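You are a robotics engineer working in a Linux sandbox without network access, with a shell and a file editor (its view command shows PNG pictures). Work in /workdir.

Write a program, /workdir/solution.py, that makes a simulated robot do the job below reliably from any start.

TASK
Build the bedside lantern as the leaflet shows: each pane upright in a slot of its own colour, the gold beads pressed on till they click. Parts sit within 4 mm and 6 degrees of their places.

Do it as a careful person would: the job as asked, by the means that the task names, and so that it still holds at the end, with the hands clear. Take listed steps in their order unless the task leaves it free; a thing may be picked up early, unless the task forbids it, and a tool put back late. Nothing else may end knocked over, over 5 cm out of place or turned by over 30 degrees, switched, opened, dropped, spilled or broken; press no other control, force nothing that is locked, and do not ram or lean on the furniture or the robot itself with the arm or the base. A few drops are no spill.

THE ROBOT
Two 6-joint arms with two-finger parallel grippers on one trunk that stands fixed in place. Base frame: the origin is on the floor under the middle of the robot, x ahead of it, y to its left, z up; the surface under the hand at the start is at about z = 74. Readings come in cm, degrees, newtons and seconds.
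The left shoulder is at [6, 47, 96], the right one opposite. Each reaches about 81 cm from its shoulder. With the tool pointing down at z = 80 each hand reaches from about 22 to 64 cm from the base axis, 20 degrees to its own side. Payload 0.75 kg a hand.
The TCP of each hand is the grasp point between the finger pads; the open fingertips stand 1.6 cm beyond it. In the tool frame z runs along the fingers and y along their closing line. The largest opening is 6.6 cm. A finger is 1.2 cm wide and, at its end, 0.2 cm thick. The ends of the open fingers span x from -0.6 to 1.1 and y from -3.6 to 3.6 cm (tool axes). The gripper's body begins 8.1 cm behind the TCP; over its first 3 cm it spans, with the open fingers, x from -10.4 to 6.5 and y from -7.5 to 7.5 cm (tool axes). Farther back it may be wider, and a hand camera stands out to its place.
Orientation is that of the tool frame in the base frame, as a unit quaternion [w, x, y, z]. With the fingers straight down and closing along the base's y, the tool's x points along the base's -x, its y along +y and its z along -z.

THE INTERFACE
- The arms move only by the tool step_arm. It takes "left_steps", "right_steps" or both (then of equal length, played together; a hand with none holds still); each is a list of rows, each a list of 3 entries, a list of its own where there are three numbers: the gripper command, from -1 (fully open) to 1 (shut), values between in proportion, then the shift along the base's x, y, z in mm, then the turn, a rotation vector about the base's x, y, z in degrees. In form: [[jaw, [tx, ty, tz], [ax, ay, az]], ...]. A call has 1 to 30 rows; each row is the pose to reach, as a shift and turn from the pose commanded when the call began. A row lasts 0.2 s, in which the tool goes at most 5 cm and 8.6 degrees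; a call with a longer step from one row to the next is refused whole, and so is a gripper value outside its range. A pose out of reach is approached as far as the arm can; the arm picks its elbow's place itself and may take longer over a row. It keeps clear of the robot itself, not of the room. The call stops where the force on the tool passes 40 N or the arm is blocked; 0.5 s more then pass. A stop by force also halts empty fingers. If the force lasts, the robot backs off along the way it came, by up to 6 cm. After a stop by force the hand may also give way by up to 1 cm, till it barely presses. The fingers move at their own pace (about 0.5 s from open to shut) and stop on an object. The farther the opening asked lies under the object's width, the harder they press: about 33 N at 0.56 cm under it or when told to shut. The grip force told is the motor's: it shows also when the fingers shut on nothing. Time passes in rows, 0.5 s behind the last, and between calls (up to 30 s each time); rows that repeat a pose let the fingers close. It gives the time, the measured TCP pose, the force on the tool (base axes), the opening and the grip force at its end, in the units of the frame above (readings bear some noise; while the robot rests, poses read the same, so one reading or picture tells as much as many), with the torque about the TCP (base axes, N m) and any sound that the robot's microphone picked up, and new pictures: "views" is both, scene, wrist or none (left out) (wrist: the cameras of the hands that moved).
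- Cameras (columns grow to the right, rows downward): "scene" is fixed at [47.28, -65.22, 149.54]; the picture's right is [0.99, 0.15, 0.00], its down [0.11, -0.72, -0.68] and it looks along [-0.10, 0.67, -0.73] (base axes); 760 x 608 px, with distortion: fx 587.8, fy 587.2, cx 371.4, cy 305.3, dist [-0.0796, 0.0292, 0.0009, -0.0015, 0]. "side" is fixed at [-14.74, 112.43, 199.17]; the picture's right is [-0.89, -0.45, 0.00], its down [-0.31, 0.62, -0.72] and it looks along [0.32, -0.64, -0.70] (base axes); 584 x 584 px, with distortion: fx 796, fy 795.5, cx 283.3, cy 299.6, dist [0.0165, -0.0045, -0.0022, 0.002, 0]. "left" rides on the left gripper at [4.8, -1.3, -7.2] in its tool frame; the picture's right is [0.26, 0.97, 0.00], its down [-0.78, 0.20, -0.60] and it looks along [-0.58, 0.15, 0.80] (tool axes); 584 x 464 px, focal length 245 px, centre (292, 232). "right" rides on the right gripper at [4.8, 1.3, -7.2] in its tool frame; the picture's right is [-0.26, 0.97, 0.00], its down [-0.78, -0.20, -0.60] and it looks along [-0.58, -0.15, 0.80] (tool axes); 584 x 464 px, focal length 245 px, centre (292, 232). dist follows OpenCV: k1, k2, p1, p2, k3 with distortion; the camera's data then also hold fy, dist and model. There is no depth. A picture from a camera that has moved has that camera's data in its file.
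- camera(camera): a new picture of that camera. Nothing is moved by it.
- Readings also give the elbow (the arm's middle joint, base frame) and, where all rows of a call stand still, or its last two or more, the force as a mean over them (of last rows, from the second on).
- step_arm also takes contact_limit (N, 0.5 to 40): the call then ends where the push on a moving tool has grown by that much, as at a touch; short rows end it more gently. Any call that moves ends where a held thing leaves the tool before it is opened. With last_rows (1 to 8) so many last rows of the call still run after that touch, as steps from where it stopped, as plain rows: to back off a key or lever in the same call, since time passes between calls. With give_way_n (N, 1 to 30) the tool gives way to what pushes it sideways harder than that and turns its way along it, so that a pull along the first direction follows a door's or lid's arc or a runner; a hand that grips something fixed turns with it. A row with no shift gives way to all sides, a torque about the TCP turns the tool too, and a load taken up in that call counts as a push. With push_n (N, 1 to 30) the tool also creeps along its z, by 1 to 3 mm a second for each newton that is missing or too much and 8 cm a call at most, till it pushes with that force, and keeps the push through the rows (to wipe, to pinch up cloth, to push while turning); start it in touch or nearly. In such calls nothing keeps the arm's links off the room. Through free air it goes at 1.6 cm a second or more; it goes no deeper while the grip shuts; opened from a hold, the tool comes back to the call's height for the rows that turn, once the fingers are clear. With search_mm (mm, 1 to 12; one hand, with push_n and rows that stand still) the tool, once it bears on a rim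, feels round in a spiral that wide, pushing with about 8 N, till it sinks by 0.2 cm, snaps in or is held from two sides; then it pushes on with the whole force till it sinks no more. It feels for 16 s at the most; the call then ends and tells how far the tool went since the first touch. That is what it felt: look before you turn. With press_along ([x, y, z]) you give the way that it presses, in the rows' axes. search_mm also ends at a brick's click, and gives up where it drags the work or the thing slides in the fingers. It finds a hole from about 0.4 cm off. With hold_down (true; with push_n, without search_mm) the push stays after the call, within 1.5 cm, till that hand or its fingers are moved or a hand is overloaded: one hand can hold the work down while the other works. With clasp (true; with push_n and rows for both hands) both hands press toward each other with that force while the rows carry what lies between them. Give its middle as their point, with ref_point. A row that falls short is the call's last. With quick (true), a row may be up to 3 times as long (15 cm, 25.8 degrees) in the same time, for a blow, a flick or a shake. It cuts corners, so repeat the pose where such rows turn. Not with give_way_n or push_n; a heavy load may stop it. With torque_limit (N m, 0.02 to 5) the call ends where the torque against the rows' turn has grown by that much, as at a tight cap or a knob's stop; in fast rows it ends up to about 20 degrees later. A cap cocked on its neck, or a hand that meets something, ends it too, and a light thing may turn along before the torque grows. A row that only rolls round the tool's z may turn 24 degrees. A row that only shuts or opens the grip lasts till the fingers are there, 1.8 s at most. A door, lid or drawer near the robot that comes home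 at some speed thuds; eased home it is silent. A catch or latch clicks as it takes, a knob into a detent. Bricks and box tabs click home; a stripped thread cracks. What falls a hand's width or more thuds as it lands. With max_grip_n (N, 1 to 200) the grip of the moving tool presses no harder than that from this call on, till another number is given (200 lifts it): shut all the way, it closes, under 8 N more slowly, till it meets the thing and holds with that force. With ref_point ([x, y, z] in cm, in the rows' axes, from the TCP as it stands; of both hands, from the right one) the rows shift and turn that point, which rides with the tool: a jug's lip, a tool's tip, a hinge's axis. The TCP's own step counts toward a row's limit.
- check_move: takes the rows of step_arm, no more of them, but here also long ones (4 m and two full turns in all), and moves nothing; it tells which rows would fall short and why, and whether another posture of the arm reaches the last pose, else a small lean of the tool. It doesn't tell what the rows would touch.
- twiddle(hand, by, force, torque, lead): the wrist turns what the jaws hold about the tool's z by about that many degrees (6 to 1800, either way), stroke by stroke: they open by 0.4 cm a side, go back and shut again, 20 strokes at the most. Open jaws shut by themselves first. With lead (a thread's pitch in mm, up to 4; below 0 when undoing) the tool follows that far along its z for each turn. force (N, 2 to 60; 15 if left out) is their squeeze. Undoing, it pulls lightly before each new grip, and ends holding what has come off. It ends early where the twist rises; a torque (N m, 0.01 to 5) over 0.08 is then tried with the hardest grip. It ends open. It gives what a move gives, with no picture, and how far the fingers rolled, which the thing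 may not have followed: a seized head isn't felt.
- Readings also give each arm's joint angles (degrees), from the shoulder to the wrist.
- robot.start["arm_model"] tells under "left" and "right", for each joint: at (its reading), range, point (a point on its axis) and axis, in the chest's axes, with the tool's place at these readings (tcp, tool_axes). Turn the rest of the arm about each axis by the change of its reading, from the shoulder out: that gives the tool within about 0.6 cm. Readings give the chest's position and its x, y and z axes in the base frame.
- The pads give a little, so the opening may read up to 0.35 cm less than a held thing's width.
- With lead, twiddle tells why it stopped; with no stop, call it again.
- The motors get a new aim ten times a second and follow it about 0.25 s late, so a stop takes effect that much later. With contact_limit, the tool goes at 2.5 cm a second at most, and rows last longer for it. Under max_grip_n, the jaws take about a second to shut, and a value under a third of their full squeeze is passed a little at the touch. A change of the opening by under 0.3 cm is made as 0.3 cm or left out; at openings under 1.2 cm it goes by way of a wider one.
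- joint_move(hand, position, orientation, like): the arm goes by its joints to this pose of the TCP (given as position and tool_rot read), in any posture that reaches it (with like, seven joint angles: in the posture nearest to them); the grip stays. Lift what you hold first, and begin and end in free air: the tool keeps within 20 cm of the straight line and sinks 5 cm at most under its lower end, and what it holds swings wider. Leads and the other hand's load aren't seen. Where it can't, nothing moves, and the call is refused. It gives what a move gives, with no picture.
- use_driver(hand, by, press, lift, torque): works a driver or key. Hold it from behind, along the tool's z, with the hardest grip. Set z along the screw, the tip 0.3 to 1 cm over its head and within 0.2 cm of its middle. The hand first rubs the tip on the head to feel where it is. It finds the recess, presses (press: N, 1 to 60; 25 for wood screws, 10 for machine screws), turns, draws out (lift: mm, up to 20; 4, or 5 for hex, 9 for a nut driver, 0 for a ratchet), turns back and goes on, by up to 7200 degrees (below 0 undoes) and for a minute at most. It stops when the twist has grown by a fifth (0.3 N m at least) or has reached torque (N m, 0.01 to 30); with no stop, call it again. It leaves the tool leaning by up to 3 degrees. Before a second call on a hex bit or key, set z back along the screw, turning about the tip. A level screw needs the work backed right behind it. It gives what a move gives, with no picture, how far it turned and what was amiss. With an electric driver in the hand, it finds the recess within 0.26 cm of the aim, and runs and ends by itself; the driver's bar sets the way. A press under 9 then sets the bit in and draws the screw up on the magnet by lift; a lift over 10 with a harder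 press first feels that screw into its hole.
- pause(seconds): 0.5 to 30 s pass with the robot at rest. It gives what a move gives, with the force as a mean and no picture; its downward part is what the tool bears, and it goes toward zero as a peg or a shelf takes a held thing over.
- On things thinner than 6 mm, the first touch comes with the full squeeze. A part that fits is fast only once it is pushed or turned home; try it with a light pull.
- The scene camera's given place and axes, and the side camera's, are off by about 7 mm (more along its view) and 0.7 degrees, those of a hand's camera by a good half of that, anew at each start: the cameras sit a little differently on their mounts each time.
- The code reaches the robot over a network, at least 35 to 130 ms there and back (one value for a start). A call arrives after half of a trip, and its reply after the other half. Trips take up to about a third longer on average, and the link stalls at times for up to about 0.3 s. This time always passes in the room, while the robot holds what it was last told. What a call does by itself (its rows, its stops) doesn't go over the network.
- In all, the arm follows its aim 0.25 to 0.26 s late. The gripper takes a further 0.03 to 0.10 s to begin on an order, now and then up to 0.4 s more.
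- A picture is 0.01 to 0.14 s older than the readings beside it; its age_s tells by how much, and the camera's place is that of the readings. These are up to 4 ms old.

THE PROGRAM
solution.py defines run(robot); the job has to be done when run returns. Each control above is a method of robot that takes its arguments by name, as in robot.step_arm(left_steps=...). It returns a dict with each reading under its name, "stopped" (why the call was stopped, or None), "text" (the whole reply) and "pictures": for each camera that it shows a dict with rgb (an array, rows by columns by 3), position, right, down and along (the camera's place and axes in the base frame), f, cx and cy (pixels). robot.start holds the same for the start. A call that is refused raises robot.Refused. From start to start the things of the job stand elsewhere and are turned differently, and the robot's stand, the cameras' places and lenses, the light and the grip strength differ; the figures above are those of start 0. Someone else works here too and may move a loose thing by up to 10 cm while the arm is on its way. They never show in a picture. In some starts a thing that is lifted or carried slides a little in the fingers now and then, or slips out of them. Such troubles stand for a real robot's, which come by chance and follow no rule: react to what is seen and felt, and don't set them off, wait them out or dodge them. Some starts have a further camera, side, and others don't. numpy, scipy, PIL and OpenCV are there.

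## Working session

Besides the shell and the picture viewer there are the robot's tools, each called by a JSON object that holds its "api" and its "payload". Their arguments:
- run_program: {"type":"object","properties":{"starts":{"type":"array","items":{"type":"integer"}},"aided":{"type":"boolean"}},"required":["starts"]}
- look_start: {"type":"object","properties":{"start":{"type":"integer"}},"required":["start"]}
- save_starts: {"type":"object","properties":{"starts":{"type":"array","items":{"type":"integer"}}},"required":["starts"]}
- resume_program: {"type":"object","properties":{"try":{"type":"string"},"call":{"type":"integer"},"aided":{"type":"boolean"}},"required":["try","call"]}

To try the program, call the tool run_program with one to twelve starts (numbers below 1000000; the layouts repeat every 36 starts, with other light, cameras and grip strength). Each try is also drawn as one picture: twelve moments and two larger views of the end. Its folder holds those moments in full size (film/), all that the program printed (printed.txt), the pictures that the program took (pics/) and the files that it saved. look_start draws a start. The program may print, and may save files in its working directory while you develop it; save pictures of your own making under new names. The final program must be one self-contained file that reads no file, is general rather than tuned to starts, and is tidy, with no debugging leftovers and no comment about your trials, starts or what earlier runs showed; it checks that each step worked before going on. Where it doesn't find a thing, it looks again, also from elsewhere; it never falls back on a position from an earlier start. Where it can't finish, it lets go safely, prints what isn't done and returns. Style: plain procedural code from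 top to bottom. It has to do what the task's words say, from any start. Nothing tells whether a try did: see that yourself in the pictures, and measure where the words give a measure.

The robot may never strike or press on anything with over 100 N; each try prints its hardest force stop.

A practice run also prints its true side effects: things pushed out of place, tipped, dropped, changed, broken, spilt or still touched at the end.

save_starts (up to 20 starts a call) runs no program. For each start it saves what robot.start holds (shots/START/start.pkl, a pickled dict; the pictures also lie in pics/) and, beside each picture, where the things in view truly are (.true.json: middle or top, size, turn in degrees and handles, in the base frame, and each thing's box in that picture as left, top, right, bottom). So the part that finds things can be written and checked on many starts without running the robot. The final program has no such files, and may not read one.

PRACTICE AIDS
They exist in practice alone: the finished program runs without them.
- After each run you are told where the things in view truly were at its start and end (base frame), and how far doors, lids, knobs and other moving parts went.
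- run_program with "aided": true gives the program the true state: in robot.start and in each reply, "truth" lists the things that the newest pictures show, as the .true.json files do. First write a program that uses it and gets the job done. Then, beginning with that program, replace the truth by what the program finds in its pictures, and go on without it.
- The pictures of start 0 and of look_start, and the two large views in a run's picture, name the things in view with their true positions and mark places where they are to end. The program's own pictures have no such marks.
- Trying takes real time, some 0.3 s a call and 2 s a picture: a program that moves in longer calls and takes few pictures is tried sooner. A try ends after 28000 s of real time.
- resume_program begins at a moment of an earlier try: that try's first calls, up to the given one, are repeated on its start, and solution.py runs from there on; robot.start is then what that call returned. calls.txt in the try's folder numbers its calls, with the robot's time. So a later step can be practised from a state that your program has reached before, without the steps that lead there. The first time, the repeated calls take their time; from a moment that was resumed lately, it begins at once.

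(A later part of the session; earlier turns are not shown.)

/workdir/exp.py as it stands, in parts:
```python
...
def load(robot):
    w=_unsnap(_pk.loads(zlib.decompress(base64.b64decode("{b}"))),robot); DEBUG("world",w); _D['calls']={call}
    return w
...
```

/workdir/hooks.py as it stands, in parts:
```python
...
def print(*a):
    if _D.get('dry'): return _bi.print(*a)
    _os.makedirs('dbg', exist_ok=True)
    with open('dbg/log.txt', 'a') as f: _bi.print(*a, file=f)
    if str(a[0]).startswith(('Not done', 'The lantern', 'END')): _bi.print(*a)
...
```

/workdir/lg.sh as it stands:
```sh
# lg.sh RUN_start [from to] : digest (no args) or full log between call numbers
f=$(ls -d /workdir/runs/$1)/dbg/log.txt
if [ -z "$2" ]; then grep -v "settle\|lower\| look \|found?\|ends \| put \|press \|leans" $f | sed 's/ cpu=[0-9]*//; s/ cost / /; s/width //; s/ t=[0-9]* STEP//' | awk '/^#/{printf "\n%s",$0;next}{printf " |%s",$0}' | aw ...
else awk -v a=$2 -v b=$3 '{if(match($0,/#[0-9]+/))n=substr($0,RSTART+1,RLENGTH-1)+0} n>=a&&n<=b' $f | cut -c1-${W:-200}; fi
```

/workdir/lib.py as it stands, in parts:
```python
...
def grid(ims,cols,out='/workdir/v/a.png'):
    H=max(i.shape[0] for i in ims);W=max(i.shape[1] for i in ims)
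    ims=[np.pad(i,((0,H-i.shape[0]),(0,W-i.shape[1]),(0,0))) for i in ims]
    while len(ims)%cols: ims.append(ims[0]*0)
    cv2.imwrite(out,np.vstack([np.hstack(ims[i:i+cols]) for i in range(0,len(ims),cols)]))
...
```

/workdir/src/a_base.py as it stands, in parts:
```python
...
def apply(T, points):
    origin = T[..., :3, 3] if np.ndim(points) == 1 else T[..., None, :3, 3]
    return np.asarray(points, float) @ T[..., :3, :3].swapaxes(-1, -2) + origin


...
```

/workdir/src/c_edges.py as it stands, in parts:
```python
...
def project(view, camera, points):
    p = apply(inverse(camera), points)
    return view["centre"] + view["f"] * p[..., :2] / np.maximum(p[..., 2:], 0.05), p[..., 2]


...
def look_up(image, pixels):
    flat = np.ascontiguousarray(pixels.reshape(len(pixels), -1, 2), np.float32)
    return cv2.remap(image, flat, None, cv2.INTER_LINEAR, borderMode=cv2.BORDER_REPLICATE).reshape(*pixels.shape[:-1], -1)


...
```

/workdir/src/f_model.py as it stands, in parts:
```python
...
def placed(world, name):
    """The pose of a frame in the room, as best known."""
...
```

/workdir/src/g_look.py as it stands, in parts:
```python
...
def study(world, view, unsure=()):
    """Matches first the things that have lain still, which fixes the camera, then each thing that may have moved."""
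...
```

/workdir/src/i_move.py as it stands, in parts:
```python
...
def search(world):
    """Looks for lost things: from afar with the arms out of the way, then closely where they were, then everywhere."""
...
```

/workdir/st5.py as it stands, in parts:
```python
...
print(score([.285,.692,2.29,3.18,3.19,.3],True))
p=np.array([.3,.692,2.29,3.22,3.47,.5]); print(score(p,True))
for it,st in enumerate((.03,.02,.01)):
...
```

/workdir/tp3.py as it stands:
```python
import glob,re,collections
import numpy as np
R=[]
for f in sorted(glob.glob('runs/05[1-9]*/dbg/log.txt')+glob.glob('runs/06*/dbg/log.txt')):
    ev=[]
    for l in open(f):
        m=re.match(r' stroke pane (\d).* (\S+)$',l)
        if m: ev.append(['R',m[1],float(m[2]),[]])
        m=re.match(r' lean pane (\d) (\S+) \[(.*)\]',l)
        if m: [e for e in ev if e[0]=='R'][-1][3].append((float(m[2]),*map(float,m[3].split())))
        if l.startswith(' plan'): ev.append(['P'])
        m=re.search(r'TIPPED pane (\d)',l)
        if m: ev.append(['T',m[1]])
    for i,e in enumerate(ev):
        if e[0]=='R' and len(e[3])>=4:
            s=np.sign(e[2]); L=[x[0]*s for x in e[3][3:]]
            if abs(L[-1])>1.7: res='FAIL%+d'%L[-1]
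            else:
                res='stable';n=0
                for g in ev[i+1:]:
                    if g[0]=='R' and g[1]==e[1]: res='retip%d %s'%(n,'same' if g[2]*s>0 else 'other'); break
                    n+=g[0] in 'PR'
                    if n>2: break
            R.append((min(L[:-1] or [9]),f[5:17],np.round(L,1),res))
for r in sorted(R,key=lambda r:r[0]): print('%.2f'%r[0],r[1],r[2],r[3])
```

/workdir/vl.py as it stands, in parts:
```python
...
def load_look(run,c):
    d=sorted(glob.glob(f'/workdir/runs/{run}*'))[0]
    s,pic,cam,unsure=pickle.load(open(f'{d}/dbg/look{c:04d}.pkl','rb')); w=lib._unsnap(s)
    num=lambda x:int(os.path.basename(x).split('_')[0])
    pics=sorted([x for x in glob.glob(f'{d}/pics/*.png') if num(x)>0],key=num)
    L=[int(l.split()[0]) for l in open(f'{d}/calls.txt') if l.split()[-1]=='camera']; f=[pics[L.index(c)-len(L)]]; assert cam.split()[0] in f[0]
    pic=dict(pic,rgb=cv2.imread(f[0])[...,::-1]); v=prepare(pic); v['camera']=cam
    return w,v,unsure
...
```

```bash
cd /workdir && export OMP_NUM_THREADS=1 OPENBLAS_NUM_THREADS=1; sed -i 's/\[.3,.692,2.29,3.22,3.47,.5\]/[.3,.692,2.29,3.12,3.28,.45]/' st5.py; python3 st5.py; W=170 sh lg.sh 054_start83 765 830 | grep -v "ends\|settle"
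```

```text
33
fit 0.5571350702598649
0.29646263
fit 0.5607300851996115
0.2942499
fit 0.570015564542191
[np.float64(0.24), np.float64(0.722), np.float64(2.26), np.float64(3.09), np.float64(3.25), np.float64(0.42)] 0.31364274
fit 0.5775876636682957
[np.float64(0.24), np.float64(0.702), np.float64(2.26), np.float64(3.09), np.float64(3.23), np.float64(0.4)] 0.3169848
fit 0.5783289714409748
[np.float64(0.24), np.float64(0.712), np.float64(2.27), np.float64(3.09), np.float64(3.22), np.float64(0.39)] 0.31816962
  #766 look left  n2 mean 0.68
  #768 look left  n2 mean 0.66
  #770 look left  n2 mean 0.57
  #774 look left  n3 mean 0.61 bead 0 0.58/58 d[ 0.04  0.09 -0.13] sd 0.09
  #778 look left  n10 mean 0.55 bead 0 0.71/51 d[-0.1   0.02 -0.06] sd 0.05 LOW bead 1 0.30/36 LOW post 4 0.35/36
  #781 look right n13 mean 0.49 bead 0 0.61/33 d[0.04 0.05 0.11] sd 0.03 LOW post 3 0.32/77 LOW bead 4 0.24/18
  #784 look left  n10 mean 0.53 bead 0 0.44/91 d[-0.04 -0.    2.24] sd 0.06 LOW bead 1 0.31/40
  #785 look right n13 mean 0.51 bead 0 0.68/34 d[ 0.23  0.12 -2.26] sd 0.10 LOW post 3 0.31/75 LOW bead 4 0.25/18
  #789 look left  n10 mean 0.54 bead 0 0.48/86 d[-0.32 -0.09  2.21] sd 0.06 LOW bead 1 0.32/40
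  #790 look right n13 mean 0.49 bead 0 0.39/51 d[-0.04 -0.04 -0.05] sd 0.03 LOW post 3 0.30/76 LOW bead 4 0.26/18
Trouble: the part or its place has shifted.
#791 t=1175 cpu=62 STEP bead pin1
   leans t=1175  -0.7/? -0.7/? -0.3/?  0.4/?  0.4/?  0.4/?
  #792 look scene n17 mean 0.58 bead 0 0.52/20 d[-0.   -0.01 -0.  ] sd 0.05 LOW pane 5 0.32/33
  #797 look left  n3 mean 0.66 bead 0 0.69/53 d[ 0.13 -2.45 -0.4 ] sd 0.34
  #798 look left  n3 mean 0.66 bead 0 0.68/51 d[ 0.    0.   -0.01] sd 0.34
Trouble: the part or its place has shifted.
#798 t=1191 cpu=62 STEP bead pin1
   leans t=1191  -0.7/? -0.7/? -0.3/?  0.4/?  0.4/?  0.4/?
  #799 look scene n17 mean 0.56 bead 0 0.28/12 d[-0.04  0.01 -0.  ] sd 0.11 LOW pane 5 0.33/31 LOW bead 0 0.28/12
  #803 look left  n11 mean 0.52 bead 0 0.52/53 d[-0.02 -0.04 -0.01] sd 0.07 LOW bead 1 0.35/30
  #804 look right n13 mean 0.51 bead 0 0.55/33 d[0.1  0.22 0.24] sd 0.04 LOW post 3 0.32/76 LOW bead 4 0.29/18
  #807 look left  n11 mean 0.52 bead 0 0.60/61 d[-0.03 -0.04  0.01] sd 0.03 LOW bead 1 0.34/38 LOW post 4 0.36/36 LOW pane 2 0.19/13
  #808 look right n13 mean 0.51 bead 0 0.64/30 d[0.02 0.03 0.04] sd 0.03 LOW post 3 0.33/76 LOW plinth 0.38/73 LOW bead 4 0.29/18
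Trouble: the part or its place has shifted.
#809 t=1212 cpu=64 STEP bead pin1
   leans t=1212  -0.7/? -0.7/? -0.3/?  0.4/?  0.4/?  0.4/?
  #810 look scene n17 mean 0.60 bead 0 0.77/12 d[-0.01  0.   -0.  ] sd 0.04 LOW pane 5 0.32/33
  #813 look left  n10 mean 0.54 bead 0 0.59/60 d[-0.05 -0.01 -0.05] sd 0.05 LOW bead 1 0.28/36 LOW post 4 0.37/33
  #814 look right n13 mean 0.51 bead 0 0.64/30 d[0.02 0.02 0.04] sd 0.04 LOW post 3 0.29/76 LOW bead 4 0.21/16
  #817 look left  n10 mean 0.57 bead 0 0.59/59 d[-0.05  0.   -0.02] sd 0.03 LOW bead 1 0.32/40
  #818 look right n13 mean 0.51 bead 0 0.62/31 d[0.01 0.01 0.01] sd 0.03 LOW post 3 0.29/77 LOW bead 4 0.36/14
   #819 lower 1.88 stalls 0 F [ 3.2 -1.1  0.7]
   #820 lower 1.67 stalls 0 F [-9.   2.6  1.4]
   #821 lower 1.36 stalls 0 F [-1.8  1.   1.6]
   #822 lower 0.79 stalls 0 F [-4.4  0.4  1.4]
   #823 lower 0.71 stalls 1 F [-8.   1.5  0.7]
   #824 lower 0.60 stalls 1 F [ 0.1 -0.4  1.6]
   #826 press 3 at [-0.03 -0.03  0.16] F [ 3.1 -1.6  6.8]
   #827 press 6 at [-0.03 -0.1   0.17] F [ 6.  -1.   9.8]
   #828 press 9 at [-0.04 -0.07  0.16] F [-6.8  1.5 11.6]
   #829 press 12 at [-0.02 -0.09  0.14] F [-2.1  1.2 14.7]
   #830 press 15 at [ 0.02 -0.1   0.13] F [-0.3 -0.5 17. ]
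```

```bash
cd /workdir && export OMP_NUM_THREADS=1 OPENBLAS_NUM_THREADS=1; W=170 sh lg.sh 054_start83 755 818 | grep "ends\|plan\|Trouble"; sed -n 215,367p src/g_look.py; python3 vl.py 054_start83 778n 784n 784 785n 789n 808 -z "bead 0" -s 0.8 | cut -c1-50
```

```text
 plan bead 0 cost 1.42 left width 1.75 tilt -75 -> pin1
    ends bead 0 left  [-0.51  0.01 29.    0.49] 3.8
    ends bead 0 left  [-0.6  0.  34.   0.5] 4.4
    ends bead 0 left  [-0.68  0.   34.    0.51] 4.7
    ends bead 0 left  [-0.69  0.02 35.    0.17] 3.0
    ends bead 0 left  [-0.69  0.35 34.    0.53] 0.7
    ends bead 4 right [-0.62  0.03 20.    0.24] 3.0
    ends bead 0 left  [-0.72  0.25 35.    0.52] -0.7
    ends bead 4 right [-0.62  0.02 20.    0.27] 3.0
    ends bead 0 right [ 0.54  0.01 21.    0.55] -0.1
    ends bead 0 left  [-0.67  0.31 33.    0.55] -1.7
    ends bead 4 right [-0.62  0.02 21.    0.26] 3.0
    ends bead 0 right [ 0.57  0.   20.    0.59] 0.9
Trouble: the part or its place has shifted.
    ends bead 0 left  [ 0.7   0.02 35.    0.55] -0.7
    ends bead 0 left  [-0.57  0.03 31.    0.18] 0.7
Trouble: the part or its place has shifted.
    ends bead 0 left  [-0.57  0.05 32.    0.45] 1.5
    ends bead 4 right [-0.62  0.01 21.    0.16] 3.0
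    ends bead 0 left  [-0.68  0.01 35.    0.57] 3.1
    ends bead 4 right [-0.62  0.01 21.    0.17] 3.0
    ends bead 0 right [-0.46  0.03 19.    0.51] 3.4
Trouble: the part or its place has shifted.
    ends bead 0 left  [-0.69  0.2  35.    0.56] 2.4
    ends bead 4 right [-0.62  0.02 20.    0.2 ] 3.0
    ends bead 0 left  [-0.71  0.17 35.    0.54] 2.2
    ends bead 4 right [-0.62  0.02 20.    0.2 ] 3.0
    ends bead 0 right [-0.47  0.02 19.    0.53] 2.6
    DEBUG("ends", name, view["camera"], (facing, rim.mean(), len(rim), outline.mean()), evidence)
    frame["evidence"] = abs(evidence)
    if evidence >= 0:
        return None
    set_frame(world, name, frame["parent"], turned, doubt)
    return absorb(world, view, [name]).get(name)


# ---------------------------------------------------------------- finding things

PROPPED = (shift(0, 0, np.array([1.2, 1.4, 1.4, 2.9, 2.9, 1.6, 1.6])) @ turn("y", [0, 14, -14, 30, -30, 0, 0])
           @ turn("x", [0, 0, 0, 0, 0, 30, -30]))


def open_ground(world, view):
    """The picture's colours without their cast, and how far each is from the bare board or table expected there."""
    camera, (names, bodies) = placed(world, view["camera"]), scenery(world)
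    pixels = np.stack(np.meshgrid(*(np.arange(1.5, size, 4) for size in view["size"])), axis=-1)
    _, which, part, _ = cast(bodies, camera[:3, 3], rays_through(view, camera, pixels.reshape(-1, 2)))
    ground = np.where(which == names.index("board"), part, -1).reshape(pixels.shape[:2])
    wood = look_up(view["tint"], pixels)[ground == 0]
    colours = view["tint"] - (np.median(wood, axis=0) - tint(WOOD) if len(wood) > 50 else 0)
    ground = cv2.resize(ground.astype(np.float32), tuple(map(int, view["size"])), interpolation=cv2.INTER_NEAREST)
    unlike = np.where(ground > 0, colour_distance(colours, CLOTH), colour_distance(colours, WOOD))
    return colours, unlike * (cv2.erode(ground, np.ones((5, 5))) >= 0)


def colour_distance(colours, rgb):
    return np.min([np.linalg.norm(colours - tint(shade * np.array(rgb)), axis=-1) for shade in (1.2, 0.9, 0.65, 0.45)], axis=0)


def colour_spots(world, view, ground, kind):
    """The rays, in the board's frame, to patches of the kind's colour that the model does not explain; largest first."""
    colours, unlike = ground
    mask = (colour_distance(colours, KINDS[kind]["colour"]) < np.minimum(0.8 * unlike - 0.03, 0.35)).astype(np.uint8)
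    _, _, stats, centres = cv2.connectedComponentsWithStats(cv2.morphologyEx(mask, cv2.MORPH_CLOSE, np.ones((3, 3))))
    camera = relative(world, view["camera"], "board")
    rays, eye = rays_through(view, camera, centres[1:]), camera[:3, 3]
    distance = (eye[2] - 1.0) / np.maximum(-rays[:, 2], 0.01)
    spots, area = eye + rays * distance[:, None], stats[1:, cv2.CC_STAT_AREA] * (distance / view["f"]) ** 2
    outline = np.prod(np.sort(np.ptp(KINDS[kind]["shape"]["points"], axis=0))[1:])
    fair = (area > 0.12 * outline) & (area < 2.5 * outline) & (distance < 0.2 * view["f"])
    fair &= (np.abs(spots[:, 0] + 4) < 22) & (np.abs(spots[:, 1]) < 56)
    return [rays[k] for k in np.argsort(-area) if fair[k]]


def ground_height(x, y):
    """Height of the board or table at a place in the board's frame."""
    return 0.0 if BOARD_X[0] < x < BOARD_X[1] and BOARD_Y[0] < y < BOARD_Y[1] else -BOARD_THICKNESS


def resting_guesses(world, name, eye, ray):
    """Poses in the board's frame in which the thing could rest with its middle on the ray; a long thing may also be
    propped up on something or have landed on its foot."""
    kind, guesses = kind_of(world, name), []
    for rest in kind["rests"] + ([np.eye(4), *PROPPED @ kind["rests"][0]] if is_long(world, name) else []):
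        height = apply(rest, middle_of(world, name))[2]
        x, y, _ = eye + ray * (height - eye[2]) / ray[2]
        x, y, z = eye + ray * (height + ground_height(x, y) - eye[2]) / ray[2]
        yaws = np.arange(0, kind["period"], 20) if rest[2, 2] > 0.5 else np.arange(0, 360, 30)
        guesses += list(shift(x, y, z - height) @ turn("z", yaws) @ rest)
    return guesses


def refute(world, name):
    """Notes that a thing is not where the model has it; if this recurs, the camera that found it is believed less."""
    frame = world["frames"][name]
    if frame["known"]:
        world["refuted"].append((frame["finder"], centre(world, name)))
    frame["known"] = False


def confirm(world, view, name, guesses, doubt, place=None):
    """Accepts the best of the guessed poses for a thing if the picture bears it out, and then returns its fit."""
    before = remember(world)
    score = hunt(world, view, name, place["parent"] if place else "board", guesses, doubt)
    fit, count = absorb(world, view, [name]).get(name, (0, 0))
    middles = np.array([centre(world, other) for other in things(world, world["frames"][name]["kind"])])
    twins = np.linalg.norm(middles - centre(world, name), axis=1) < 1.5
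    DEBUG(name, view["camera"], score, fit, count, centre(world, name))
    blunders = sum(finder == view["camera"] and np.linalg.norm(at - centre(world, name)) < 3 for finder, at in world["refuted"])
    needed = 0.36 + 1.2 / np.sqrt(max(count, 1)) + 0.1 * max(blunders - 1, 0)
    if count >= 14 and good((fit, count)) and (score + fit) / 2 > needed and twins.sum() == 1:
        world["frames"][name].update(sightings=0, misses=0, inspections=0, searches=0, seat=place, finder=view["camera"])
        if place is None:
            world["frames"][name].update(fast=False, evidence=0, shunned=0)
        return fit, count
    restore(world, before)
    return None


def find_on_ray(world, view, name, ray):
    """Tries all the ways in which a thing could rest on a ray from the camera; returns its fit if one is borne out."""
    leeway = 0.3 + 0.12 * np.ptp(kind_of(world, name)["shape"]["points"], axis=0).max()
    rocking = 5.0 if is_long(world, name) else 0.3
    guesses = resting_guesses(world, name, relative(world, view["camera"], "board")[:3, 3], ray)
    return confirm(world, view, name, guesses, spread((leeway, leeway, 0.1 * rocking), (rocking, rocking, 10)))


def discover(world, view):
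    """Looks in a studied picture for the things whose place is not known: in their last seats, then by their colours.

    The candle has nearly the colour of the table, so until it has been handled its shape is tried all over the board.
    """
    for name in missing(world):
        frame = world["frames"][name]
        if frame["seat"] is not None and occupant(world, frame["seat"]) is None:
            confirm(world, view, name, [frame["seat"]["pose"]], spread(0.1, (2, 3, 1)), frame["seat"])
    for y in range(-40, 41, 4):
        if missing(world, "candle"):
            confirm(world, view, "candle", shift(np.arange(-17, 12, 4), y), spread((1.6, 1.6, 0.03), 0.3))
    ground = None
    for kind in dict.fromkeys(world["frames"][name]["kind"] for name in missing(world)):
        if kind == "bead" and missing(world, "plinth") + missing(world, "roof") or kind == "candle" and not world["begun"]:
            continue
        ground = ground or open_ground(world, view)
        for ray in colour_spots(world, view, ground, kind)[:8]:
            if missing(world, kind) and find_on_ray(world, view, missing(world, kind)[0], ray):
                ground = open_ground(world, view)


def find_base(world, view, base):
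    """Looks for the board or the plinth, with all that stands on it, round the place where it was."""
    before, parent, along = remember(world), world["frames"][base]["parent"], riders(world, base)
    guesses = [shift(x, y) @ relative(world, base, parent) for x in range(-9, 10, 3) for y in range(-9, 10, 3)]
    hunt(world, view, base, parent, guesses, spread((1.3, 1.3, 0.03), (0.3, 0.3, 12 if parent else 5)), along)
    T, doubt = relative(world, base, parent), spread((0.3, 0.3, 0.03), (0.3, 0.3, 3))
    score = hunt(world, view, base, parent, [T], doubt, along)
    unturned = remember(world)
    if parent and hunt(world, view, base, parent, T @ turn("z", [-60, 60]), doubt, along) < 1.15 * score:
        restore(world, unturned)
    fits = absorb(world, view, [base, *along])
    DEBUG(base, view["camera"], score, *fits.get(base, (0, 0)), placed(world, base)[:3, 3])
    if not good(fits.get(base)) or fits[base][1] < 60:
        restore(world, before)
        return False
    print(f"The {base} has moved.")
    world["order"] = []
    return True


def lay_out(world, view):
    """Enters the kit in the model and finds the board by the posts and panes that stand on it."""
    set_frame(world, "board", None, np.eye(4), np.zeros(6), kind="board", known=True)
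    for k in range(6):
        set_frame(world, f"post {k}", "board", POST_STANDS[k], spread((0.04, 0.04, 0.02), (0.3, 0.3, 0)),
                  kind="post", known=True, seat=STANDS["post"][k])
        set_frame(world, f"pane {k}", "board", PANE_STANDS[k], spread((0.04, 0.1, 0.02), (0.2, 2.5, 0.5)),
                  kind=STAND_COLOURS[k] + " pane", known=True, seat=STANDS["pane"][k])
    for name in ["plinth", "roof", "candle"] + [f"bead {k}" for k in range(6)]:
        set_frame(world, name, "board", np.eye(4), np.zeros(6), kind=name.split()[0], known=False)
    guesses = [shift(x, y, TABLE_HEIGHT + BOARD_THICKNESS) for x in range(38, 71, 8) for y in range(-20, 29, 8)]
    return hunt(world, view, "board", None, guesses, spread((3, 3, 0.2), (0.1, 0.1, 2.5)), riders(world, "board"))
778 left camera bead0:0.71/51 bead1:0.30/36 bead2:
784 left camera bead0:0.45/91 bead1:0.32/40 bead2:
784 left camera bead0:0.45/91 bead1:0.32/40 bead2:
785 right camera bead0:0.66/34 bead2:0.49/21 bead3
789 left camera bead0:0.48/89 bead1:0.31/40 bead2:
808 right camera bead0:0.65/30 bead2:0.45/22 bead3
```

View /workdir/v/a.png

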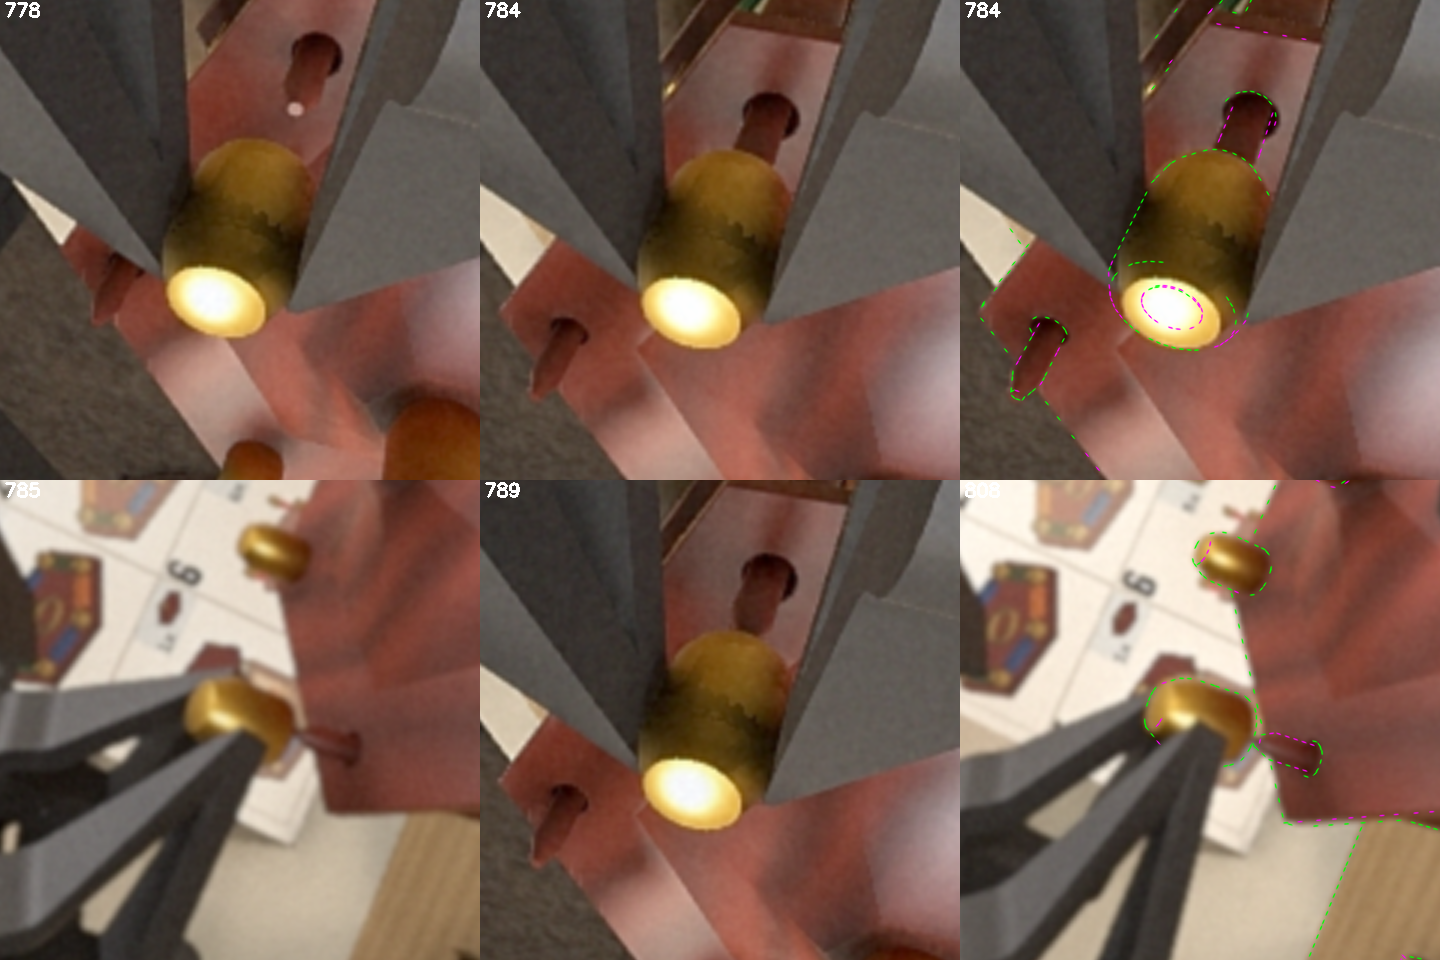

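```bash
cd /workdir && export OMP_NUM_THREADS=1 OPENBLAS_NUM_THREADS=1; cat runs/05[1-4]*/dbg/log.txt | grep " ends " | tr -d '[]' | awk '$8>0.35{b=int($6*10); k=($4=="scene"||$4=="side")?"far":"hand"; s=$5>0?"+":"-"; H[k s,b]++} END{split("hand+ hand- far+ far-",K," "); for(i=1;i<=4;i++){printf "%s:",K[i]; for(b=0;b<9;b++)printf " %d",H[K[i],b]; print ""}}'; for s in 76 84 85 88 80 82; do echo "== $s"; grep -v "settle\|ends\|leans" runs/054_start$s/dbg/log.txt | grep -B5 -A7 "Trouble: the bead\|Trouble: the straight" | cut -c1-130; done
```

```text
hand+: 86 22 22 18 20 20 24 75 130
hand-: 649 23 10 12 7 3 2 14 18
far+: 8 5 3 0 3 0 0 0 0
far-: 18 3 2 0 1 1 0 1 0
== 76
#623 t=982 cpu=49 STEP bead pin0
  #624 look scene n16 mean 0.60
 plan bead 5 cost 4.97 left width 1.75 tilt -60 -> pin5
    found? bead 5 left  0.04 0.04/54 [40.72 25.37 75.58]
  #629 look left  n3 mean 0.33 LOW bead 5 0.01/63
Trouble: the bead is not where it was.
#629 t=996 cpu=53 STEP bead pin0
    found? bead 5 scene 0.36 0.09/15 [ 33.11 -33.31  75.58]
  #630 look scene n15 mean 0.59
    found? bead 5 scene 0.28 0.37/11 [ 33.97 -34.82  75.59]
    found? bead 5 scene 0.33 0.19/10 [ 33.87 -39.5   75.57]
  #635 look scene n16 mean 0.58 LOW post 4 0.37/32
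    found? bead 5 side  0.19 0.08/16 [38.45 26.46 75.56]
== 84
 plan bead 4 cost 1.07 right width 1.75 tilt -60 -> pin4
  #746 look right n3 mean 0.66
  #748 look right n3 mean 0.61
    found? bead 4 right 0.31 0.31/68 [28.87 -0.67 74.84]
  #751 look right n3 mean 0.56 LOW bead 4 0.31/66
Trouble: the bead is not where it was.
#752 t=1153 cpu=54 STEP bead pin1
    found? bead 4 scene 0.74 0.56/14 [29.18 -0.77 74.84]
  #753 look scene n15 mean 0.57 LOW pane 4 0.33/33
  #756 look scene n14 mean 0.58 LOW pane 4 0.34/32
    found? bead 4 side  0.20 0.08/16 [55.76 19.66 75.47]
    found? bead 4 side  0.86 0.76/18 [29.2  -0.86 74.84]
  #757 look side  n14 mean 0.46 LOW post 3 0.25/12 LOW post 5 0.16/12
--
 plan bead 4 cost 1.07 right width 1.75 tilt -60 -> pin4
  #769 look right n3 mean 0.66
  #771 look right n3 mean 0.63
    found? bead 4 right 0.36 0.32/69 [28.82 -0.78 74.81]
  #774 look right n3 mean 0.53 LOW bead 4 0.31/70
Trouble: the bead is not where it was.
#775 t=1199 cpu=56 STEP bead pin1
    found? bead 4 scene 0.77 0.66/15 [29.2  -0.78 74.86]
  #776 look scene n15 mean 0.57 LOW pane 4 0.33/32
 inspect bead 4 right
  #780 look right n14 mean 0.65 LOW pane 2 0.32/95
 inspect bead 4 left
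  #782 look left  n7 mean 0.61
== 85
#1034 t=1730 cpu=71 STEP bead pin1
  #1035 look scene n17 mean 0.58
 plan bead 0 cost 7.81 left width 2.37 tilt -180 -> spare[-5. 26.  1.]
    found? bead 0 left  0.46 0.36/59 [39.01  9.62 75.46]
  #1042 look left  n9 mean 0.49 LOW plinth 0.32/38 LOW bead 0 0.32/57
Trouble: the bead is not where it was.
#1042 t=1749 cpu=73 STEP bead pin1
    found? bead 0 scene 0.92 0.72/16 [39.15  9.23 75.47]
  #1043 look scene n17 mean 0.59
 inspect bead 0 left
    found? bead 0 left  0.66 0.62/62 [39.14  9.43 75.43]
  #1046 look left  n11 mean 0.58
 inspect bead 0 left
== 88
#851 t=1252 cpu=61 STEP bead pin2
  #852 look scene n16 mean 0.62
 plan bead 3 cost 1.00 right width 1.75 tilt -60 -> pin2
    found? bead 3 right 0.15 0.22/50 [ 59.82 -10.12  75.81]
  #856 look right n7 mean 0.51 LOW plinth 0.35/47 LOW bead 3 0.02/64
Trouble: the bead is not where it was.
#856 t=1260 cpu=61 STEP bead pin2
    found? bead 3 scene 0.80 0.63/15 [63.73 -8.69 75.49]
  #857 look scene n8 mean 0.60
 inspect bead 3 right
  #860 look right n8 mean 0.65
 plan bead 3 cost 1.71 right width 1.75 tilt 52 -> pin2
  #865 look right n8 mean 0.50 LOW pane 5 0.27/18 LOW post 1 0.37/63
== 80
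#953 t=1384 cpu=70 STEP bead pin5
  #954 look scene n13 mean 0.57 LOW pane 2 0.28/22
 plan bead 1 cost 9.70 left width 1.75 tilt 105 -> spare[-0. 22.  1.]
    found? bead 1 left  0.10 0.14/67 [27.22 16.21 75.41]
  #960 look left  n6 mean 0.43 LOW post 2 0.29/37 LOW bead 1 0.02/95
Trouble: the bead is not where it was.
#961 t=1402 cpu=71 STEP bead pin5
    found? bead 1 scene 0.19 0.36/20 [52.11 44.43 75.4 ]
    found? bead 1 scene 0.39 0.30/13 [ 33.05 -18.    75.47]
    found? bead 1 scene 0.36 0.32/12 [33.2  -4.93 75.43]
    found? bead 1 scene 0.36 0.31/12 [ 32.94 -13.87  75.42]
    found? bead 1 scene 0.36 0.38/5 [33.47 -9.51 75.43]
    found? bead 1 scene 0.18 0.11/26 [53.99 36.74 75.42]
== 82
 rescue bead 3 later 17.9 now 17.9 way 25.2
 plan pane 0 cost 1.70 right width 0.52 tilt 30 -> slot4
  #235 look right n6 mean 0.65 LOW board 0.33/171
  #237 look right n6 mean 0.66 LOW board 0.31/162
  #240 look right n6 mean 0.66 LOW board 0.30/160
Trouble: the straight way is out of reach.
#244 t=397 cpu=21 STEP blue pane slot0
  #245 look scene n17 mean 0.57 pane 0 0.59/67 d[-0.11  0.03  0.  ] sd 0.06
  #249 look right n7 mean 0.64 pane 0 0.65/128 d[-0.01 -0.08 -0.39] sd 0.14
  #250 look left  n16 mean 0.68 pane 0 0.74/229 d[-0.08  0.05 -0.07] sd 0.04
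  #253 look right n9 mean 0.65 pane 0 0.66/106 d[ 0.03 -0.01  0.02] sd 0.06
  #254 look left  n16 mean 0.67 pane 0 0.78/200 d[-0.02  0.01  0.  ] sd 0.03
   #255 lower 1.86 stalls 0 F [0.7 0.9 2. ]
--
  #789 look right n17 mean 0.65
 plan bead 3 cost 5.13 right width 1.75 tilt -60 -> pin5
    found? bead 0 right 0.50 0.48/33 [ 43.47 -22.86  75.48]
    found? bead 3 right 0.66 0.49/63 [30.46  8.71 74.89]
  #795 look right n8 mean 0.55 LOW bead 0 0.33/37
Trouble: the bead lies otherwise than it seemed.
#796 t=1221 cpu=74 STEP bead pin0
  #797 look scene n16 mean 0.55 LOW pane 4 0.35/20
 inspect bead 3 left
  #799 look left  n5 mean 0.54
 inspect bead 3 right
    found? bead 2 right 0.66 0.52/43 [30.12 -8.14 74.9 ]
  #802 look right n13 mean 0.55
```

```bash
cd /workdir && export OMP_NUM_THREADS=1 OPENBLAS_NUM_THREADS=1; cat > en1.py <<'EOF'
from vl import *
import re,random
random.seed(0)
L=[]
for f in sorted(glob.glob('runs/05[14]*/dbg/log.txt')):
    pend=[]
    for l in open(f):
        m=re.match(r'\s+ends (bead \d) (\w+)\s+\[(.*)\]',l)
        if m: pend.append((m[1],m[2],*map(float,m[3].split())))
        m=re.match(r'\s+#(\d+) look',l)
        if m:
            L+=[(f.split('/')[1],int(m[1]),*p) for p in pend if .1<p[3]<.5 and p[5]>.35]; pend=[]
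random.shuffle(L); L=sorted(L[:70],key=lambda x:x[5]); ims=[]
for run,c,n,cam,fac,rim,cnt,out in L:
    try: w,v,u=load_look(run,c)
    except Exception as e: continue
    study(w,v,u); E=placed(w,v['camera']); ends=apply(placed(w,n),np.array([[0,0,0],[0,0,2.37]])); e=ends[np.linalg.norm(ends-E[:3,3],axis=1).argmin()]
    p,d=project(v,E,e); r=1.6*v['f']/d; M=np.array([[75/r,0,75-p[0]*75/r],[0,75/r,75-p[1]*75/r]])
    im=cv2.warpAffine(v['rgb'].astype(np.uint8)[...,::-1].copy(),M,(150,150),flags=cv2.INTER_CUBIC)
    cv2.putText(im,'%.2f %.1f g%d'%(rim,fac,look_up(v['rgb'],p[None,None])[0,0,1]),(2,12),0,.42,(0,255,0),1); ims.append(im)
grid(ims,10)
EOF
python3 en1.py >/dev/null && echo ok
```

```text
ok
```

View /workdir/v/a.png

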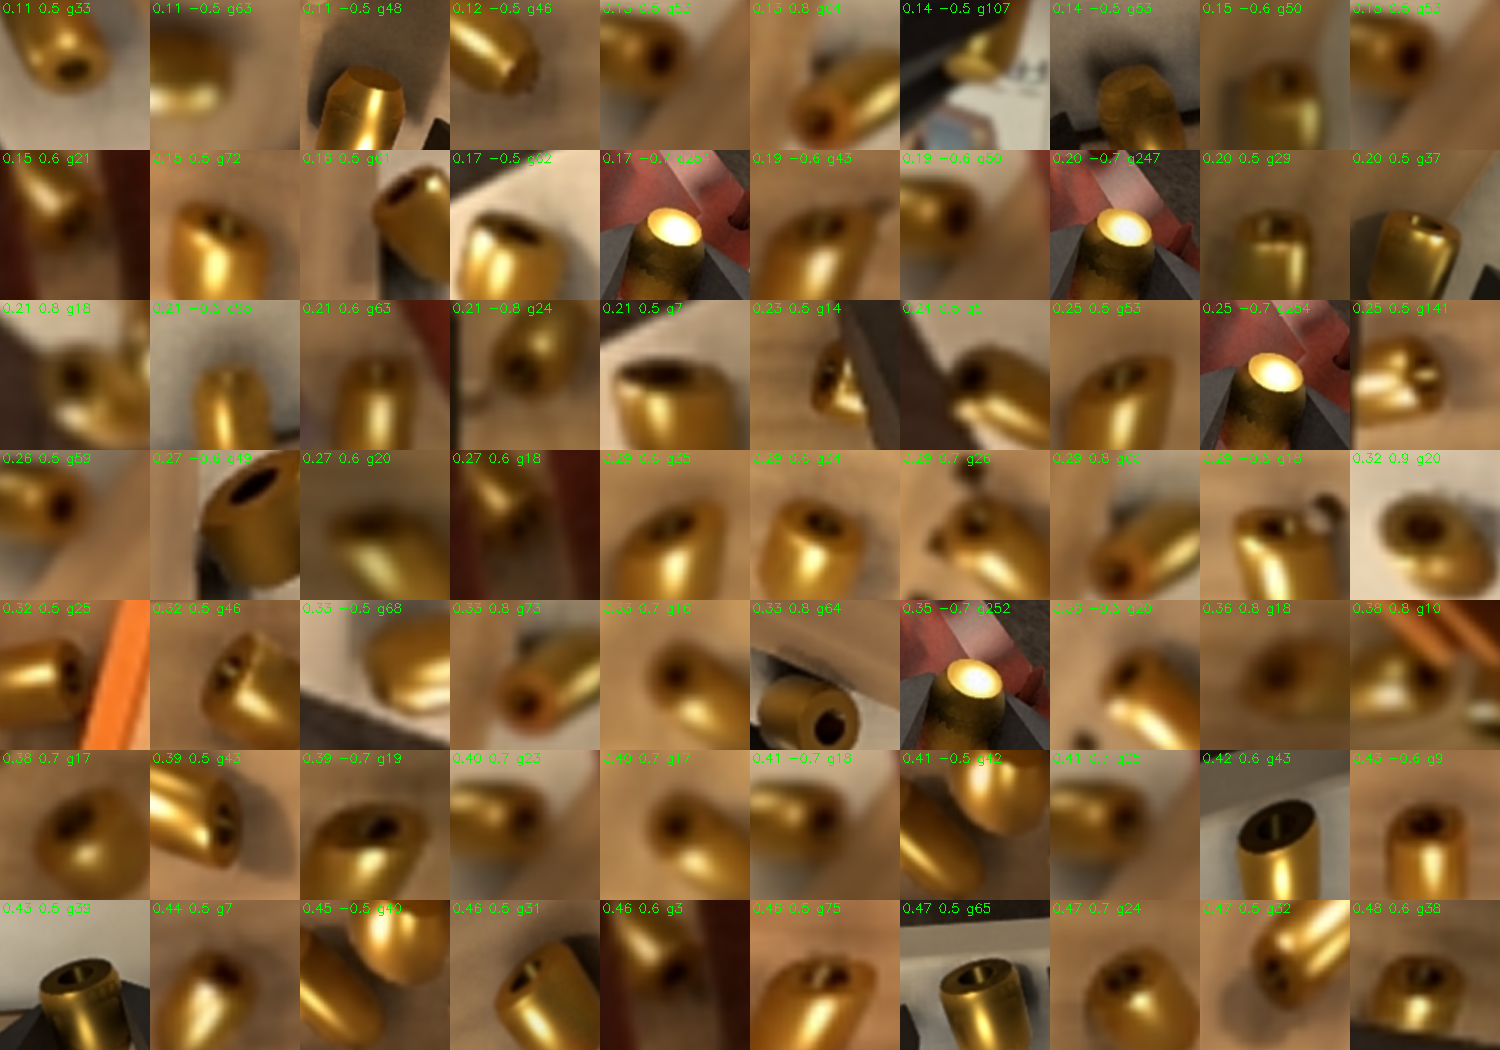

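```bash
cd /workdir && python3 - <<'EOF'
s=open('tp3.py').read()
s=s.replace("ev.append(['R',m[1],float(m[2]),[]])","ev.append(['R',m[1],float(m[2]),[],[float(x) for x in re.search(r'\\[(.*)\\]',l)[1].split()]])")
s=s.replace("R.append((min(L[:-1] or [9]),f[5:17],np.round(L,1),res))","R.append((('out' if s>0 else 'in','push' if e[4][0]*s<0 else 'pull','sq' if abs(e[4][1])<.2 else 'obl'),f[5:17],res[:4]))")
s=s.split("for r in sorted")[0]+'''
for k in sorted({r[0] for r in R}):
    print(k,dict(collections.Counter(r[2] for r in R if r[0]==k)),len({r[1] for r in R if r[0]==k}))
'''
open('tp4.py','w').write(s)
EOF
python3 tp4.py; python3 - <<'EOF'
import pickle,glob,numpy as np
F=[]
for f in glob.glob('/workdir/runs/054*/dbg/moves.pkl'):
    F+=[x[4][2] for x in pickle.load(open(f,'rb')) if len(x[2])>12 and len(x[2])!=30]
print(len(F),np.percentile(F,[0,1,50,99,99.8,100]))
EOF
sed -n 1,60p src/f_model.py
```

```text
('in', 'pull', 'obl') {'stab': 6, 'reti': 5, 'FAIL': 1} 7
('in', 'pull', 'sq') {'reti': 11, 'stab': 12, 'FAIL': 2} 13
('in', 'push', 'obl') {'stab': 1} 1
('in', 'push', 'sq') {'stab': 4, 'FAIL': 1} 4
('out', 'pull', 'obl') {'stab': 3, 'reti': 2} 3
('out', 'pull', 'sq') {'reti': 31, 'stab': 14, 'FAIL': 4} 12
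('out', 'push', 'obl') {'stab': 3, 'reti': 2, 'FAIL': 3} 3
('out', 'push', 'sq') {'reti': 6, 'stab': 8, 'FAIL': 3} 11
1075 [-4.2    -3.6     1.1     4.4     5.2852  5.5   ]


# ---------------------------------------------------------------- the model: frames whose errors are estimated together

def spread(lengths, angles):
    return np.concatenate([np.broadcast_to(lengths, 3), np.broadcast_to(angles, 3)])


SWAY = spread(0.05, 0.12)


def set_frame(world, name, parent, T, doubt, **facts):
    """Hangs a frame, new or not, on a parent; doubt is the spread of its pose, about its own axes."""
    if name not in world["frames"]:
        count = len(world["error"])
        world["frames"][name] = {"slot": slice(count, count + 6), "seat": None, "fast": False, "sightings": 0, "misses": 0,
                                 "evidence": 0, "inspections": 0, "checked": False, "clicked": False,
                                 "mendings": 0, "searches": 0, "shunned": 0, "finder": None}
        world["error"], world["cov"] = np.pad(world["error"], (0, 6)), np.pad(world["cov"], (0, 6))
    frame = world["frames"][name]
    frame.update(parent=parent, pose=T, **facts)
    world["error"][frame["slot"]] = world["cov"][frame["slot"]] = world["cov"][:, frame["slot"]] = 0
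    world["cov"][frame["slot"], frame["slot"]] = np.diag(np.square(doubt))


def add_doubt(world, name, doubt, pivot=None):
    """Allows for a further motion of a frame, about the axes of the pivot (a pose in the room) if there is one."""
    slot = world["frames"][name]["slot"]
    root = np.diag(doubt) if pivot is None else carry_over(inverse(placed(world, name)) @ pivot) * doubt
    world["cov"][slot, slot] += root @ root.T


def arm_frames(world, hand, joints):
    """Where the joints and the tool truly are when the joints read like this."""
    offsets = world["error"][world["frames"][hand + " joints"]["slot"]]
    base = placed(world, hand + " base")
    return [base @ T for T in chain(joints + offsets)]


def joints_for(world, hand, T):
    """The joint readings at which the tool truly has this pose."""
    sway, offsets = (world["error"][world["frames"][name]["slot"]] for name in (hand, hand + " joints"))
    return solve_joints(inverse(placed(world, hand + " base")) @ T @ inverse(twist(sway))) - offsets


def placed(world, name):
    """The pose of a frame in the room, as best known."""
    if name is None:
        return np.eye(4)
    frame = world["frames"][name]
    above = arm_frames(world, name, world[name]["joints"])[6] if name in HANDS else placed(world, frame["parent"])
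    return above @ frame["pose"] @ twist(world["error"][frame["slot"]])


def motion(world, name):
    """How the frame moves in the room (as a twist) for each of the estimated errors."""
    if name is None:
        return np.zeros((6, len(world["error"])))
    frame = world["frames"][name]
    M = motion(world, frame["parent"])
```

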